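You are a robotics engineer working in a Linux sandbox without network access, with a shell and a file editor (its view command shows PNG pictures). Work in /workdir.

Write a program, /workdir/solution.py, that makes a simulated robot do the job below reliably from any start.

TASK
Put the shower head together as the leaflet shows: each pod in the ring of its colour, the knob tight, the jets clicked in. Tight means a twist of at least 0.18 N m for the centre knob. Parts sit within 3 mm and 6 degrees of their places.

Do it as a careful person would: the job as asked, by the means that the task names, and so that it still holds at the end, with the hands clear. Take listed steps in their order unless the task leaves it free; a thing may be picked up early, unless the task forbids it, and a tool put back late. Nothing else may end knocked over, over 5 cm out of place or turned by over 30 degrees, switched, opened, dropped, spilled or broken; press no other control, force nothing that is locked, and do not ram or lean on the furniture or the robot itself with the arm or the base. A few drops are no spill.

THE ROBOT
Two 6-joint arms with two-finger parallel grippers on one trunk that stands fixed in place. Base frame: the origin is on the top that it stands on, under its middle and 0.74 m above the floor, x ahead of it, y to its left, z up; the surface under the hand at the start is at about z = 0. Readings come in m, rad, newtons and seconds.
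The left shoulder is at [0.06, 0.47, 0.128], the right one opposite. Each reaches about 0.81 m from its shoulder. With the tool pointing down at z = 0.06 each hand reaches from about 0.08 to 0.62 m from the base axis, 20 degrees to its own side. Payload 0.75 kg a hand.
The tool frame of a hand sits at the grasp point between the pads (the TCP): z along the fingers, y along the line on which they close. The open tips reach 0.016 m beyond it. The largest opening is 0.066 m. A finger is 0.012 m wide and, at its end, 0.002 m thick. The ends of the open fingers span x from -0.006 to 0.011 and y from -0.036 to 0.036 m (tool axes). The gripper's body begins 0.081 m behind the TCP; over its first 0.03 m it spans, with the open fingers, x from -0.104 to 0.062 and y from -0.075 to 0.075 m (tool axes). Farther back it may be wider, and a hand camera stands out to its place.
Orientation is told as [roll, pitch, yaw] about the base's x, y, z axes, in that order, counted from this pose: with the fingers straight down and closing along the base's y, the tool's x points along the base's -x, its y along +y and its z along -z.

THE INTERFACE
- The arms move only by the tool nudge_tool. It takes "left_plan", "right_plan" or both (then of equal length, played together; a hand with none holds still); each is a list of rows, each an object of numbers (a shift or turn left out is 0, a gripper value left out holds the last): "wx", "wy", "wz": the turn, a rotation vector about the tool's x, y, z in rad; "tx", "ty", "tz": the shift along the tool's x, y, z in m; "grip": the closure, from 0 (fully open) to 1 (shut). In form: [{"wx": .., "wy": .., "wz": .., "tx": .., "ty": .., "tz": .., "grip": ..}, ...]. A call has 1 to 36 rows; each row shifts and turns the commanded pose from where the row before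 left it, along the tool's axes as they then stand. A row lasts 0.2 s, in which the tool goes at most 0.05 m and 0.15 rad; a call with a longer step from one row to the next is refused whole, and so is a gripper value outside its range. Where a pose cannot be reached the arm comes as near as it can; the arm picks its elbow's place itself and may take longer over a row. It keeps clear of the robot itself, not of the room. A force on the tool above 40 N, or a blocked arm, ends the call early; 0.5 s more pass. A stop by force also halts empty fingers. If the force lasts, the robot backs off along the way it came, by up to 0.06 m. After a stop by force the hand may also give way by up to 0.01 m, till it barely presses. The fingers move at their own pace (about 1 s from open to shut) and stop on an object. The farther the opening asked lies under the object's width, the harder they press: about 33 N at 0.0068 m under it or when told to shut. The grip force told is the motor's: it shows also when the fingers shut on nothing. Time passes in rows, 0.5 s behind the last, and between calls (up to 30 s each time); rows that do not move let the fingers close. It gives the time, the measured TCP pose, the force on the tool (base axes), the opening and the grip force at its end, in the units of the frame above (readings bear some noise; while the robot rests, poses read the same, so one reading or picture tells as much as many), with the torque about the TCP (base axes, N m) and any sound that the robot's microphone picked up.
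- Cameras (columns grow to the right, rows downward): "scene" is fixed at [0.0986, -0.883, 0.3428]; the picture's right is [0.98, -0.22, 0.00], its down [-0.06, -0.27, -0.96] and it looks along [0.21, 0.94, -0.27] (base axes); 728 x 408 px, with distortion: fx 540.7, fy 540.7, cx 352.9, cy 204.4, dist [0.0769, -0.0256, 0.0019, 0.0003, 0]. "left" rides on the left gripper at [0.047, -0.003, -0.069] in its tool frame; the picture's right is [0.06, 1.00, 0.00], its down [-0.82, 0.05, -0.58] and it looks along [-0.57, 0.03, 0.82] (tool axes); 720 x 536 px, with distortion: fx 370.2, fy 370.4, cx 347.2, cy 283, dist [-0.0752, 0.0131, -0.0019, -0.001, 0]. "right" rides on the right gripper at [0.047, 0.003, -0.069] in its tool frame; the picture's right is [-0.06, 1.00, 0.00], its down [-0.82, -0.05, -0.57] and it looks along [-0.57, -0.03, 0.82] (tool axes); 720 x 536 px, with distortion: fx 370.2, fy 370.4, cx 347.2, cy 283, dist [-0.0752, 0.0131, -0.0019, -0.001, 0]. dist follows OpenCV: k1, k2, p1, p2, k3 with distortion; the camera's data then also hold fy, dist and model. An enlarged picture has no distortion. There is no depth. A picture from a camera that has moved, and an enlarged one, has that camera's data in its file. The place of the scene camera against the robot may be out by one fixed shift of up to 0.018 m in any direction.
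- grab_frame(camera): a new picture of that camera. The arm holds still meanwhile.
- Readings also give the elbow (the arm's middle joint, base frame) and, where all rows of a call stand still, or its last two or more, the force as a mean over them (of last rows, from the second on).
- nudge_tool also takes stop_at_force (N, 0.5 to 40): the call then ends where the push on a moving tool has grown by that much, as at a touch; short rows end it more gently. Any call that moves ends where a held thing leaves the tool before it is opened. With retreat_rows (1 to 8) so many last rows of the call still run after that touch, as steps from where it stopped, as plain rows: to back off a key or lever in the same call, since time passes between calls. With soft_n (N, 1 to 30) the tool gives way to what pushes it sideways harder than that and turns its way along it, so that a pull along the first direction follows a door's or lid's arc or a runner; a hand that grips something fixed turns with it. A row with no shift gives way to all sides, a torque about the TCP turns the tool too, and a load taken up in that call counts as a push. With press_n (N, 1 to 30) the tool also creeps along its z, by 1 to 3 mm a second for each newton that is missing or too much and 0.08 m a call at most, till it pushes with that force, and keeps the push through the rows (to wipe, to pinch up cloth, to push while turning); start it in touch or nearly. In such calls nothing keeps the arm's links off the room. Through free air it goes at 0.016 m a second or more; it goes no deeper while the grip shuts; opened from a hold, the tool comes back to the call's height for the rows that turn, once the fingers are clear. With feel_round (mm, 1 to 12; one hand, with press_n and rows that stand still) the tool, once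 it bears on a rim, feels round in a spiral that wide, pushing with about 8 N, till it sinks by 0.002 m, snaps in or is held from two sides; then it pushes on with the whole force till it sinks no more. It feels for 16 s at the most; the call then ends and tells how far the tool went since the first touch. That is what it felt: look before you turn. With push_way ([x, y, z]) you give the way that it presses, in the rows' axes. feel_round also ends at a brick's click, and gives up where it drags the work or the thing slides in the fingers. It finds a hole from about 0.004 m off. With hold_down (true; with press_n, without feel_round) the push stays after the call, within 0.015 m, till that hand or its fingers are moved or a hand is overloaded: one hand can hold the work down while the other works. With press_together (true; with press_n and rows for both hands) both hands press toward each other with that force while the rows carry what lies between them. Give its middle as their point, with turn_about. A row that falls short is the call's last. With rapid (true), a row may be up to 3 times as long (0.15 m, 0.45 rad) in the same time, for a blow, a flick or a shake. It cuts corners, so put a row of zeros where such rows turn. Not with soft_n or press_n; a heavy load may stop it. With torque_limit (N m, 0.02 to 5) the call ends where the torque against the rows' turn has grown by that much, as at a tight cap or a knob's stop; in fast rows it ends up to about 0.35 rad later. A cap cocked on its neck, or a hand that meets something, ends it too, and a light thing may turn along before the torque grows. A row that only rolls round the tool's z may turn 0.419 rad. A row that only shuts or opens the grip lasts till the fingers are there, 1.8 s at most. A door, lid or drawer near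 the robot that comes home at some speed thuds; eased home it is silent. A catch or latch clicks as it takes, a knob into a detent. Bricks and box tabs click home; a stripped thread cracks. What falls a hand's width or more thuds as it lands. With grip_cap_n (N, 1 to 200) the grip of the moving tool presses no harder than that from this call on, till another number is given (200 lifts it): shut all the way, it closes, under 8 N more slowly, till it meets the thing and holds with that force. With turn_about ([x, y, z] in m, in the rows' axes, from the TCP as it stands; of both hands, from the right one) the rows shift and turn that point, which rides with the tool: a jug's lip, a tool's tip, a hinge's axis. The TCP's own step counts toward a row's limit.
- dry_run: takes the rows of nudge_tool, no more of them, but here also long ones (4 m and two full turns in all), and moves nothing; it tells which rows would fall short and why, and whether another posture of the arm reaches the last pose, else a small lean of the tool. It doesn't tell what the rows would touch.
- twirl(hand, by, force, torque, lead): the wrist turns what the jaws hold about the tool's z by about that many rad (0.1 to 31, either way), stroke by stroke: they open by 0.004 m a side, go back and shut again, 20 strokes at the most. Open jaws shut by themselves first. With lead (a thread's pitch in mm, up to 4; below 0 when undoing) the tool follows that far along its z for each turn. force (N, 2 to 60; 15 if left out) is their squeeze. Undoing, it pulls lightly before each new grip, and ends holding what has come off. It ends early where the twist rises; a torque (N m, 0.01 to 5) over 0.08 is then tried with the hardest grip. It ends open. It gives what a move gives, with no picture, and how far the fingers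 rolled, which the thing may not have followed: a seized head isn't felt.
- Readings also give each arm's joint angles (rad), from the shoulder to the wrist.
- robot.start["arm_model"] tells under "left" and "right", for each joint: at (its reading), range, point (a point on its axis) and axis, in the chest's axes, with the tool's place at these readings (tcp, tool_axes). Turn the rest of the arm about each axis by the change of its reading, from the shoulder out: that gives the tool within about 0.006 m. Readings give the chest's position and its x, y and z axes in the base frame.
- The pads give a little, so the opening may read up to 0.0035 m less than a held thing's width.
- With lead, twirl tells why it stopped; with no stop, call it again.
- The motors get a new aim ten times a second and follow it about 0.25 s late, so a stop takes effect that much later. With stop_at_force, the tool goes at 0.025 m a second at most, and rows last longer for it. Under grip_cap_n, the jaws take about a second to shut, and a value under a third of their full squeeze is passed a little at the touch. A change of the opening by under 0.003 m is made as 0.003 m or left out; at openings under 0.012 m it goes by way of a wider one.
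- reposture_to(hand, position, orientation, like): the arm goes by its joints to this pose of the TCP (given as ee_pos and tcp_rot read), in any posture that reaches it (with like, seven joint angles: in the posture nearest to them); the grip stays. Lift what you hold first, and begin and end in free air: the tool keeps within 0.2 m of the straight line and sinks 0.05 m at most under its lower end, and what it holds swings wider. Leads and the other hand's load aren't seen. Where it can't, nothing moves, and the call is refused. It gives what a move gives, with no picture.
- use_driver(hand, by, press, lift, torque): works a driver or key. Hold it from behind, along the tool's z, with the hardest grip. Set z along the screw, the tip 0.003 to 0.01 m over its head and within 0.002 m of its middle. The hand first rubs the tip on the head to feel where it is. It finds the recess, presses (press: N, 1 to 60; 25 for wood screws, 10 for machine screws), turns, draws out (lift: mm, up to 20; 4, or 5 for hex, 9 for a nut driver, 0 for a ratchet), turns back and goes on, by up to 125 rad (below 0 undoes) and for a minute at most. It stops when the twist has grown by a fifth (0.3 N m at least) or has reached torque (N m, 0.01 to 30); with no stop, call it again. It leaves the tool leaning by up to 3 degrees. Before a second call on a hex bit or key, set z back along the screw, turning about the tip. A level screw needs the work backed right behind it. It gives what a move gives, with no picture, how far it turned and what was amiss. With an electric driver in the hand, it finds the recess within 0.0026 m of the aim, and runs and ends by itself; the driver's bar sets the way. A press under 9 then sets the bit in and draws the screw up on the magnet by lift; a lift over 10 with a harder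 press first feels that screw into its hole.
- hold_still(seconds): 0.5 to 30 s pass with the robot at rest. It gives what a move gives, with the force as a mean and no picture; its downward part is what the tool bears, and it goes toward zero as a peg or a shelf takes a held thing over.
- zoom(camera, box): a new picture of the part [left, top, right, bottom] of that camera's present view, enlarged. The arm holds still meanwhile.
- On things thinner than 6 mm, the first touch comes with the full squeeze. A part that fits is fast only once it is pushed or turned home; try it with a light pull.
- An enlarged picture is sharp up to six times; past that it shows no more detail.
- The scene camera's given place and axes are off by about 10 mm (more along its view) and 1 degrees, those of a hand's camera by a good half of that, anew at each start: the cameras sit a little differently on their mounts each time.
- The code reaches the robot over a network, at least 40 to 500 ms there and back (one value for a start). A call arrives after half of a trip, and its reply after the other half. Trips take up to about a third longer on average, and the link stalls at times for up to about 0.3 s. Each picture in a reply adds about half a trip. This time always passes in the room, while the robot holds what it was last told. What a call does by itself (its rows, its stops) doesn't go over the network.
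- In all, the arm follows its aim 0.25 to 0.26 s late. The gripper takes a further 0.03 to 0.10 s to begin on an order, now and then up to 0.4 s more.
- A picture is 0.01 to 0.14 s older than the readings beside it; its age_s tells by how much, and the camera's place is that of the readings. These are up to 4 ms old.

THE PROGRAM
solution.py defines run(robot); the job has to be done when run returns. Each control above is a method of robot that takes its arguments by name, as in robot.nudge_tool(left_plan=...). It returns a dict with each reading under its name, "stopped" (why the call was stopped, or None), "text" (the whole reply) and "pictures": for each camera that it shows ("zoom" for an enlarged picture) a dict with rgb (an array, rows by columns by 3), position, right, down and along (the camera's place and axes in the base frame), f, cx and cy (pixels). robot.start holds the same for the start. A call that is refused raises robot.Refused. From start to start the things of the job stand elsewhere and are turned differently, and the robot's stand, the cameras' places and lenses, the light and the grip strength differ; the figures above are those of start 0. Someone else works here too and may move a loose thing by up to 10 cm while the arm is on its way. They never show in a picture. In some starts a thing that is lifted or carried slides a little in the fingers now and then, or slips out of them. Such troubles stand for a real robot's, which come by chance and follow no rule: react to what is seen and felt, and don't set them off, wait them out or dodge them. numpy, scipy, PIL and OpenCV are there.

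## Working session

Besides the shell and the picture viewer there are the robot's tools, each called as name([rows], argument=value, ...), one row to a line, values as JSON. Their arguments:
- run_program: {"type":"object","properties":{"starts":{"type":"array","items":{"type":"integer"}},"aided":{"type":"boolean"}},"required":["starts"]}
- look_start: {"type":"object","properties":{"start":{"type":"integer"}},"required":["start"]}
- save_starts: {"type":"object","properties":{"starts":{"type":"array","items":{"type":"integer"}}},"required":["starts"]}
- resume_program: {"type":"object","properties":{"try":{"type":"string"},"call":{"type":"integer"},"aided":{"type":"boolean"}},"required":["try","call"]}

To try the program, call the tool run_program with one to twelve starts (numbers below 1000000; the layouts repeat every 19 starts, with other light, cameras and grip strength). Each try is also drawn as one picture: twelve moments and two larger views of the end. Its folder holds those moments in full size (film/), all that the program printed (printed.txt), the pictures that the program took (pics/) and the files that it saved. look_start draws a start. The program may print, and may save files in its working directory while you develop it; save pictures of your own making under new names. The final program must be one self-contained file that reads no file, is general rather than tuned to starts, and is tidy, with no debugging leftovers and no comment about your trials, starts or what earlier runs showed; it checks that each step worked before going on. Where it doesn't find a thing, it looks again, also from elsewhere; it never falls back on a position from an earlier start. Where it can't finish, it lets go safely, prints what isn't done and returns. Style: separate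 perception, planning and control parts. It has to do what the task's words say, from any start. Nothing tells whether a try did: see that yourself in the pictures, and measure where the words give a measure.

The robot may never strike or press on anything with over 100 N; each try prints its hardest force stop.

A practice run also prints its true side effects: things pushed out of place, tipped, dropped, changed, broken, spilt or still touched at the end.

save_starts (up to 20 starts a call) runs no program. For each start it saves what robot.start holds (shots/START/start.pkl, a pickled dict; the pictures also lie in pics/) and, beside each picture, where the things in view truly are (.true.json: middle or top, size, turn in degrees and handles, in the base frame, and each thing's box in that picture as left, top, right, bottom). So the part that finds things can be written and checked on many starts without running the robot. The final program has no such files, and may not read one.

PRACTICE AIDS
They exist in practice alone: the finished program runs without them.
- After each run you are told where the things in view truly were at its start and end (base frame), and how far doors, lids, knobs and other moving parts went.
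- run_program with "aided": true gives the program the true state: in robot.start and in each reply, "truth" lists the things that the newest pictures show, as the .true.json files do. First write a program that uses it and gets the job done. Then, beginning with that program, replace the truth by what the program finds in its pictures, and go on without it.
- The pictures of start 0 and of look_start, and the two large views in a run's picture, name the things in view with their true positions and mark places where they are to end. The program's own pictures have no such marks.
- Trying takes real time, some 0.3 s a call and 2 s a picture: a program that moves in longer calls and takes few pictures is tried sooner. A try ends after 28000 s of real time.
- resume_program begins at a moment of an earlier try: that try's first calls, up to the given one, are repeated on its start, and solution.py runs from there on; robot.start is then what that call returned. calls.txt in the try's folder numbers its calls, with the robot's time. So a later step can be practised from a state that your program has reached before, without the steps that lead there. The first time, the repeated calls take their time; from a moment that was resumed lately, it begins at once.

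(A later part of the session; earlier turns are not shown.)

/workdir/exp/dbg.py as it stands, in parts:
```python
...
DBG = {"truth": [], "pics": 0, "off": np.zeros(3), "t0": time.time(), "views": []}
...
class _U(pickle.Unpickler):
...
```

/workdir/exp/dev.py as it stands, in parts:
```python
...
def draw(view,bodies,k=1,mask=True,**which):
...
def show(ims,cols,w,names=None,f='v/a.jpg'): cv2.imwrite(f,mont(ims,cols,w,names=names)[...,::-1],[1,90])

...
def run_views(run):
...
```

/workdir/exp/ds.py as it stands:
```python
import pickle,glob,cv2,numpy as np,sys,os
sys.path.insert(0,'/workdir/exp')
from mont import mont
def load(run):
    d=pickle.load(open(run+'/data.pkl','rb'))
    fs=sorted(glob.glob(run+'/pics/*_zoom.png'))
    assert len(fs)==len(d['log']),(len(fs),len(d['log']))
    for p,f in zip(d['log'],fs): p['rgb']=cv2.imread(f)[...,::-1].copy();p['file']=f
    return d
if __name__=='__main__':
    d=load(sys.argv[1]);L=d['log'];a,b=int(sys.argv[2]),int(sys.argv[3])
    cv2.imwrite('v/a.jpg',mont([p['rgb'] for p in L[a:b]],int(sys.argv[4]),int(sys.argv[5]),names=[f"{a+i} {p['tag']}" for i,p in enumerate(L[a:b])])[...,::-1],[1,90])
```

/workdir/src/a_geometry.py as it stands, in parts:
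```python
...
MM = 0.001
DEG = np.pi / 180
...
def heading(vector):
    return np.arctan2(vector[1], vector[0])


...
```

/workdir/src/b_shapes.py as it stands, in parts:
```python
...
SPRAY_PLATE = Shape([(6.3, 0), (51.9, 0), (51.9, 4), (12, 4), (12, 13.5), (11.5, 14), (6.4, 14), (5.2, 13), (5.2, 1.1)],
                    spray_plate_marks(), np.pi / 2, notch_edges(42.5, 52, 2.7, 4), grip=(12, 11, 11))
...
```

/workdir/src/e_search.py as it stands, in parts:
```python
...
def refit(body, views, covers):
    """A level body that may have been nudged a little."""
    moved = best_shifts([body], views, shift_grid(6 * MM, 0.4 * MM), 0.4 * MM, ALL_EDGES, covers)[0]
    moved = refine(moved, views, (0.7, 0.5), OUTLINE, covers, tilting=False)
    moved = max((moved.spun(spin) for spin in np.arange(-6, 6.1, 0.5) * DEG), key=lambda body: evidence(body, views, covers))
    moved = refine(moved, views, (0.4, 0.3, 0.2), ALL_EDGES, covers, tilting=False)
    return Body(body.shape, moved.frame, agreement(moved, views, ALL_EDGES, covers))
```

View /workdir/v/a.jpg

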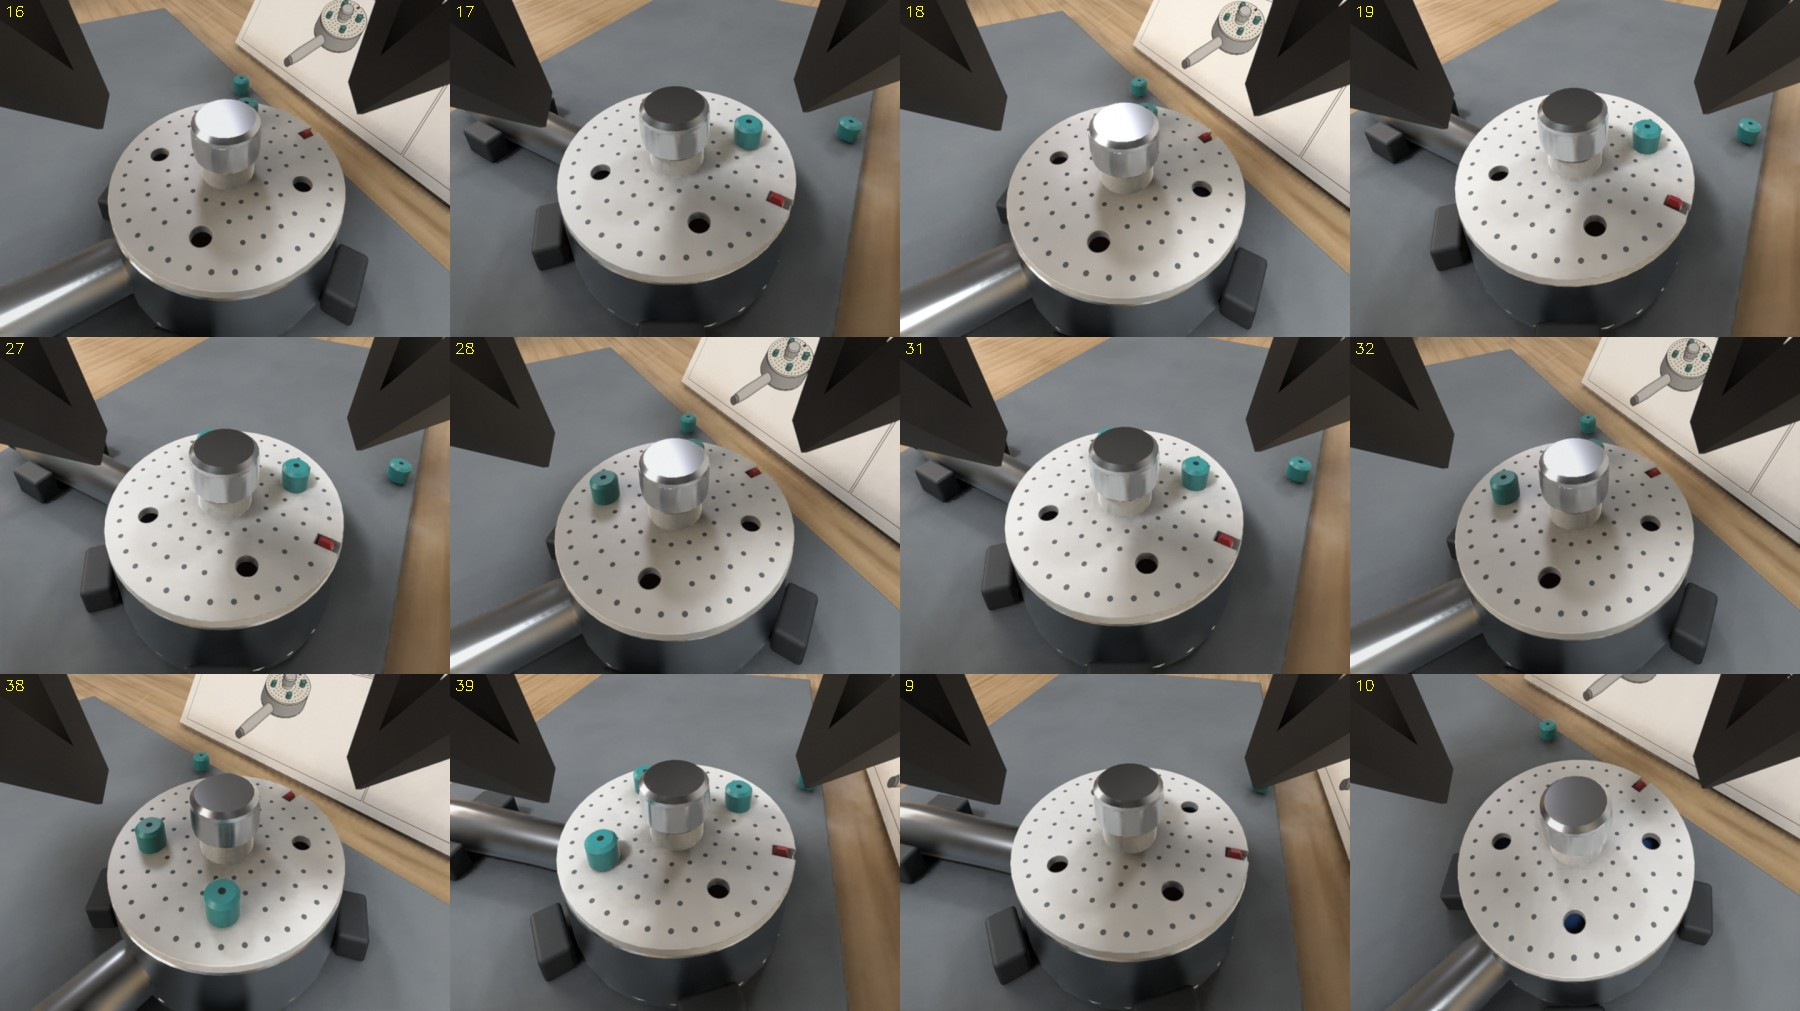

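```bash
cd /workdir && cat > exp/t22.py <<'E'
exec(open('/workdir/exp/dev.py').read())
g=run_views('runs/016_start4')
DBG['robot']=None
b=_U(open('runs/016_start4/state110.pkl','rb')).load()
mark=[x for x in b.fitted if x.shape is SPRAY_PLATE][0]
cov=[x for x in b.fitted if x is not mark]
print([ (x.shape.radius,x.middle/MM) for x in b.fitted], b.bowl.middle/MM)
for ks in ((25,26),(27,28),(31,32),(38,39)):
    V=[g(k) for k in ks]
    t=time.time();s=refit(mark,V,cov);print(ks,s.score,s.middle/MM,heading(s.frame[:3,0])/DEG,time.time()-t)
    for v in V:
        s1=refit(mark,[v],cov);print('   ',s1.score,s1.middle/MM,heading(s1.frame[:3,0])/DEG)
    if ks==(27,28): ims=[draw(v,[s],1.3,covers=cov) for v in V]
show(ims,2,900)
E
python exp/t22.py; sed -n 325,345p src/c_sight.py
```

```text
[(np.float64(0.007), array([387.98, -69.63,  24.71])), (np.float64(0.011), array([445.98, -70.43,  24.46])), (np.float64(0.011), array([417.38, -41.03,  24.59])), (np.float64(0.011), array([416.58, -99.03,  24.58])), (np.float64(0.0471), array([417.05, -70.03,  40.59])), (np.float64(0.014), array([417.06, -70.03,  42.09])), (np.float64(0.0519), array([417.12, -70.04,  56.59])), (np.float64(0.0145), array([417.19, -70.04,  72.08])), (np.float64(0.006500000000000001), array([441.5 , -46.33,  56.98]))] [417.06 -70.03  42.59]
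(25, 26) 0.7648719 [416.69 -69.58  56.5 ] -1.4309106136635523 0.7641129493713379
    0.8008313 [416.85 -69.67  56.76] -1.4641609417321606
    0.7932902 [416.56 -69.75  56.62] -1.4947396821552086
(27, 28) 0.80967754 [416.26 -70.12  56.47] 0.5671988326320996 0.7595105171203613
    0.83693737 [416.32 -70.28  56.56] 0.6057561276458782
    0.8099633 [416.22 -70.06  56.52] 0.5990321997117597
(31, 32) 0.8304725 [416.2  -70.29  56.89] 0.5928391210723991 0.7285909652709961
    0.83582413 [416.17 -70.26  56.85] 0.5766837372314209
    0.813773 [416.23 -70.24  56.82] 0.5908448391624098
(38, 39) 0.76274127 [417.19 -69.49  56.4 ] -0.7890988773012215 0.7662918567657471
    0.7780522 [417.02 -69.51  56.61] -0.7965595081595965
    0.80029 [417.3  -69.79  56.68] -0.744832605693388
    choices = [body.spun(spin) for spin in np.arange(0, 2 * np.pi - 0.01, body.shape.period)]
    return max(choices, key=lambda choice: edge_worth(choice, views, KEY).sum())


def finish_fit(body, views, covers=(), tilting=True, key_known=False):
    """From a rough pose to a fine one: the outline first, then the marks and the key."""
    coarse = max(body.shape.radius / MM / 17, 1.0)
    body = refine(body, views, coarse * np.array([1, 0.7, 0.7, 0.5, 0.3, 0.3]), OUTLINE, covers, tilting)
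    body = refine(spun_to_marks(body, views), views, (0.6, 0.5, 0.3, 0.3), OUTLINE + MARKS, covers, tilting)
    body = refine(body if key_known else spun_to_key(body, views), views, (0.2, 0.2), ALL_EDGES, covers, tilting)
    body.score = agreement(body, views, ALL_EDGES, covers)
    return body


def shift_grid(reach, step, heights=(0.0,)):
    level = np.arange(-round(reach / step), round(reach / step) + 1) * step
    return np.stack(np.meshgrid(level, level, heights), axis=-1).reshape(-1, 3)


def attitudes(tilts):
    """Axes spread evenly round the vertical at each of these tilts (degrees)."""
```

View /workdir/v/a.jpg

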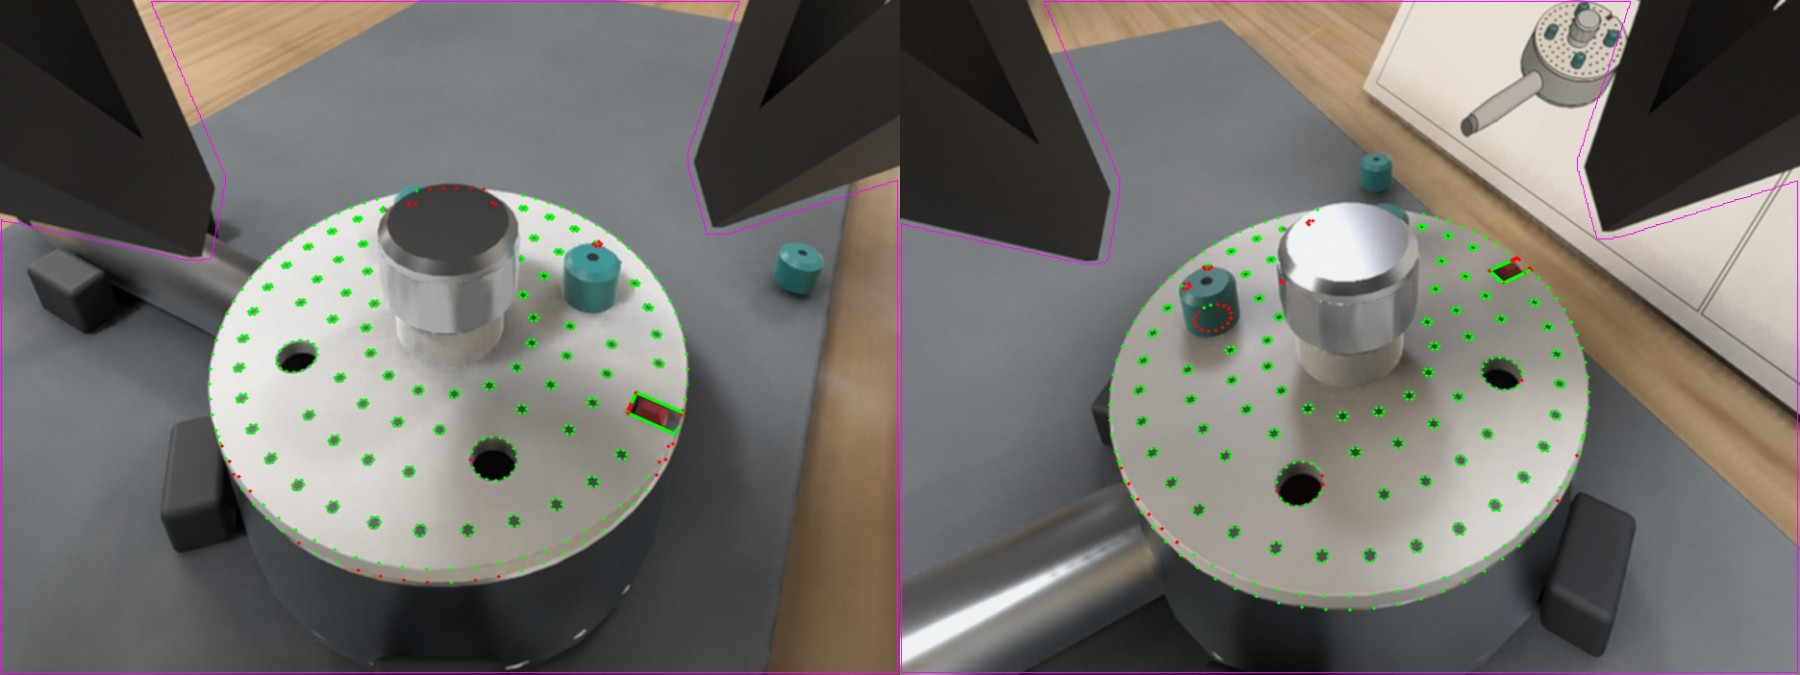

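```bash
cd /workdir && cut -c1-200 runs/016_start4/printed.txt | awk '/^\[255 /,/^\[264 /' | uniq;  cut -c1-200 runs/016_start4/printed.txt | awk '/^\[339 /,/^\[348 /' | uniq; cat > exp/t22.py <<'E'
exec(open('/workdir/exp/dev.py').read())
g=run_views('runs/016_start4')
ks=[44,47,48,51,52,54]
show([g(k).rgb for k in ks],3,600,names=[str(k) for k in ks])
E
python exp/t22.py
```

```text
[255 p51]   in hand 0.86 [ 1.01 -0.05 14.42] -> [ 0.94 -0.01 14.52] axis [ 23.22   0.8  -52.38] -> [ 23.22   0.76 -52.38]
[255 p51]    lower [0.47 0.41 7.98] [0.0, 1.8, 0.8] []
[256 p51]    lower [ 0.81 -0.92  3.01] [-1.1, 0.3, 8.5] []
[257 p51]    lower [ 1.29 -0.93  2.87] [-1.4, 0.7, 15.0] []
[258 p51]    lower [ 1.28 -0.94  2.87] [-1.8, -2.6, 14.4] []
[259 p51]    lower [ 0.22 -1.88  3.21] [-0.1, 2.5, 14.3] []
[260 p51]    lower [ 0.79 -1.41  3.21] [-0.2, 2.1, 10.7] []
[261 p51]    lower [ 1.31 -1.33  2.84] [0.6, 1.1, 11.9] []
[263 p52]   in hand 0.87 [ 0.94 -0.01 14.52] -> [ 1.17 -0.01 14.17] axis [ 23.22   0.76 -52.38] -> [ 23.25   0.7  -52.36]
[265 p53]   in hand 0.87 [ 1.17 -0.01 14.17] -> [ 1.17 -0.01 14.15] axis [ 23.25   0.7  -52.36] -> [ 23.28   0.67 -52.35]
[266 p53]     line_up [1.97 1.38 0.2 ] yaw 0.39 elbow 0.75
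[267 p53]     line_up [ 0.3   0.36 -1.68] yaw 0.30 elbow 0.77
[268 p54]   in hand 0.88 [ 1.17 -0.01 14.15] -> [ 1.17  0.01 14.15] axis [ 23.28   0.67 -52.35] -> [ 23.28   0.66 -52.35]
[268 p54]    lower [0.3  0.35 6.32] [0.6, 1.6, 1.4] []
[269 p54]    lower [1.66 0.01 4.44] [-1.9, -2.2, 5.0] []
[270 p54]    lower [ 3.15 -0.65  3.16] [-2.7, -2.0, 15.4] []
[271 p54]    lower [ 2.   -1.74  3.2 ] [2.5, 2.7, 7.9] []
[272 p54]    lower [ 1.58 -1.37  2.99] [-2.1, 0.1, 14.6] []
[273 p54]    lower [ 2.7  -1.68  2.72] [3.1, 3.0, 12.4] []
[275 p55]   in hand 0.87 [ 1.17  0.01 14.15] -> [ 1.37  0.01 13.8 ] axis [ 23.28   0.66 -52.35] -> [ 23.45   0.98 -52.27]
[277 p56]   in hand 0.87 [ 1.37  0.01 13.8 ] -> [ 1.36 -0.   13.81] axis [ 23.45   0.98 -52.27] -> [ 23.48   1.07 -52.25]
[278 p56]     line_up [3.09 0.94 0.25] yaw -0.01 elbow 0.74
[279 p56]     line_up [ 0.05  1.12 -1.05] yaw 0.46 elbow 0.76
[280 p56]     line_up [-0.23  0.53 -0.96] yaw -0.22 elbow 0.76
[281 p57]   in hand 0.87 [ 1.36 -0.   13.81] -> [ 1.39  0.05 13.75] axis [ 23.48   1.07 -52.25] -> [ 23.46   0.58 -52.27]
[281 p57]    lower [-0.23  0.53  7.03] [0.1, 0.7, 1.3] []
[282 p57]    lower [ 1.48 -0.77  4.2 ] [-0.4, -0.1, 7.5] []
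[283 p57]    lower [ 2.2  -1.27  3.16] [-4.9, -6.7, 10.3] []
[284 p57]    lower [ 0.73 -1.93  3.03] [-0.8, -1.8, 8.7] []
[285 p57]    lower [ 0.61 -1.5   2.96] [0.1, -0.2, 12.6] []
[286 p57]    lower [ 1.91 -1.5   2.91] [1.6, 2.6, 14.9] []
[288 p58]   in hand 0.87 [ 1.39  0.05 13.75] -> [ 1.46  0.11 13.63] axis [ 23.46   0.58 -52.27] -> [ 23.56   0.07 -52.23]
[288 p58] SETBACK it would not go down
[299 p60] inspect right jet score 0.92 col 0.90 [483.4   36.58  18.  ] tilt 0.7 | truth off [-0.6  -0.42 -2.  ] tilt 0
[299 p60] errand right to [ 425.05 -180.     18.18] tilt 0 merit -5.2 open 27 psi 30 slant 29 t=3570
[301 p61]   hover 0.70 [-0.2  0.2  0. ]
[302 p61]     line_up [-0.28  2.14 -2.65] yaw 0.34 elbow 0.66
[303 p61]     line_up [1.6  0.15 1.48] yaw -0.06 elbow 0.66
[304 p61]     line_up [0.87 0.85 0.96] yaw -0.10 elbow 0.66
[307 p61]   at grasp [0.52 0.41 1.15]
[308 p61]   gap 11.7 13.0 29.1 [ 0.21  0.14 -2.86]
[311 p62]   in hand 0.83 [ 3.35  0.   11.56] -> [ 3.19  0.13 12.06] axis [-28.71   0.   -49.58] -> [-28.45   0.5  -49.73]
[312 p62]     line_up [ 2.18  2.28 -4.28] yaw 0.06 elbow 1.81
[314 p62]     line_up [ 0.68  0.24 -0.99] yaw -0.13 elbow 1.82
[315 p63]   in hand 0.83 [ 3.19  0.13 12.06] -> [ 3.19  0.13 12.06] axis [-28.45   0.5  -49.73] -> [-28.27   0.41 -49.84]
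[315 p63]    lower [0.68 0.24 3.01] [0.5, 0.0, 1.1] []
[316 p63]    lower [0.98 0.54 0.03] [0.0, -1.8, 3.0] []
[317 p63]    lower [ 1.52  1.02 -0.38] [-4.1, -4.2, 11.6] []
[324 p65] inspect right jet score 0.83 col 0.96 [ 428.03 -176.89   18.24] tilt 0.2 | truth off [ 0.03  0.11 -1.76] tilt 0
[324 p65] errand right SEAT merit -0.3 open 27 psi 0 slant 0 t=3655
[326 p66]   hover 0.71 [ 0.2 -0.4  0. ]
[327 p66]     line_up [ 2.91  1.4  -2.4 ] yaw 0.25 elbow 1.26
[328 p66]     line_up [ 0.56  0.53 -1.29] yaw 0.15 elbow 1.27
[331 p66]   at grasp [0.58 0.87 0.02]
[332 p66]   gap 11.7 13.0 28.9 [-0.05  0.35 -1.18]
[335 p67]   in hand 0.85 [ 3.19  0.   14.32] -> [ 3.03  0.16 14.57] axis [ -0.6    0.   -57.29] -> [ -0.75  -0.5  -57.29]
[336 p67]     line_up [ 1.61  2.07 -1.5 ] yaw 0.11 elbow 0.82
[337 p67]     line_up [ 0.5  -0.75 -1.37] yaw 0.34 elbow 0.82
[338 p67]     line_up [ 0.32  0.76 -1.39] yaw 0.10 elbow 0.82
[339 p68]   in hand 0.84 [ 3.03  0.16 14.57] -> [ 3.11  0.23 14.48] axis [ -0.75  -0.5  -57.29] -> [ -0.92  -0.31 -57.29]
[339 p68]    lower [0.32 0.76 6.61] [0.4, 1.0, 1.2] []
[340 p68]    lower [1.13 1.62 1.1 ] [1.5, 0.8, 2.3] []
[341 p68]    lower [ 1.36  1.92 -0.32] [-2.0, -2.2, 10.2] []
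[348 p70]    bowl 0.71 [ 0.49  0.69 -0.45] 1.36 heading 0.71
[348 p70] seat check jet score 0.63 col 0.64 [442.55 -92.51  57.53] tilt 1.0 | truth off [ 0.55 -0.51 -2.47] tilt 0
[348 p70]    off seat [0.62 0.74 0.85] 0.78
[350 p70]     line_up [ 2.35  2.13 -1.  ] yaw 0.43 elbow 0.83
[351 p70]     line_up [ 0.51  0.83 -0.98] yaw 0.34 elbow 0.85
[352 p70]     line_up [ 1.25  0.88 -0.09] yaw 0.55 elbow 0.84
[353 p70]     line_up [0.86 0.92 0.31] yaw 0.32 elbow 0.84
[354 p70]     line_up [ 1.24  1.09 -0.18] yaw 0.45 elbow 0.84
[355 p70]     line_up [ 0.58  1.35 -0.78] yaw 0.61 elbow 0.84
[356 p70]     line_up [ 1.06  0.59 -0.79] yaw 0.33 elbow 0.84
[357 p70]    EXP on [1.21 0.35 1.7 ] roll 0.886/0.893 [-1.0, 0.4, 3.1] [-0.06, 0.11, 0.02] gap 0.0 []
[358 p70]    EXP press 2 [2.38 2.85 1.24] roll 0.874/0.886 [-5.6, -5.3, 7.3] [0.0, -0.02, 0.01] gap 0.0 []
[359 p70]    EXP press 5 [2.55 3.73 0.48] roll 0.862/0.874 [-5.3, -6.5, 13.5] [-0.12, 0.15, 0.02] gap 0.0 []
[360 p70]    EXP press 8 [2.94 4.02 0.43] roll 0.852/0.862 [-8.4, -9.5, 18.1] [-0.06, 0.11, 0.02] gap 0.0 []
[361 p70]    EXP press 11 [3.12 4.31 0.68] roll 0.840/0.851 [-8.2, -9.7, 20.5] [-0.1, 0.2, 0.02] gap 0.0 []
[362 p70]    EXP press 14 [3.61 4.39 0.61] roll 0.830/0.839 [-10.5, -10.8, 22.3] [-0.07, 0.17, 0.0] gap 0.0 []
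[363 p70]    EXP press 17 [4.   4.07 0.07] roll 0.819/0.830 [-9.7, -9.2, 25.7] [0.01, 0.17, 0.04] gap 0.0 []
[364 p70]    EXP press 20 [4.19 3.96 0.03] roll 0.809/0.819 [-6.6, -7.6, 27.1] [-0.11, 0.27, 0.03] gap 0.0 []
[365 p70]    EXP press 23 [ 4.49  4.05 -0.11] roll 0.801/0.809 [-5.2, -5.9, 29.7] [-0.09, 0.23, 0.02] gap 0.0 []
[366 p70]    EXP press 26 [ 4.59  3.95 -0.04] roll 0.793/0.800 [-6.4, -6.8, 34.1] [-0.08, 0.21, -0.01] gap 0.0 []
[367 p70]    EXP relaxed [7.86 7.49 2.2 ] roll 0.779/0.793 [-4.1, -2.6, -0.4] [0.03, -0.08, -0.04] gap 0.0 []
[372 p72]    bowl 0.80 [-0.06 -0.48  0.25] -0.04 heading 0.67
[372 p72] seat check jet score 0.70 col 0.63 [442.02 -93.78  58.09] tilt 1.3 | truth off [ 0.02 -0.78 -1.91] tilt 0
[372 p72]    off seat [ 0.11 -0.    1.16] 1.08
[339 p68]   in hand 0.84 [ 3.03  0.16 14.57] -> [ 3.11  0.23 14.48] axis [ -0.75  -0.5  -57.29] -> [ -0.92  -0.31 -57.29]
[339 p68]    lower [0.32 0.76 6.61] [0.4, 1.0, 1.2] []
[340 p68]    lower [1.13 1.62 1.1 ] [1.5, 0.8, 2.3] []
[341 p68]    lower [ 1.36  1.92 -0.32] [-2.0, -2.2, 10.2] []
[348 p70]    bowl 0.71 [ 0.49  0.69 -0.45] 1.36 heading 0.71
```

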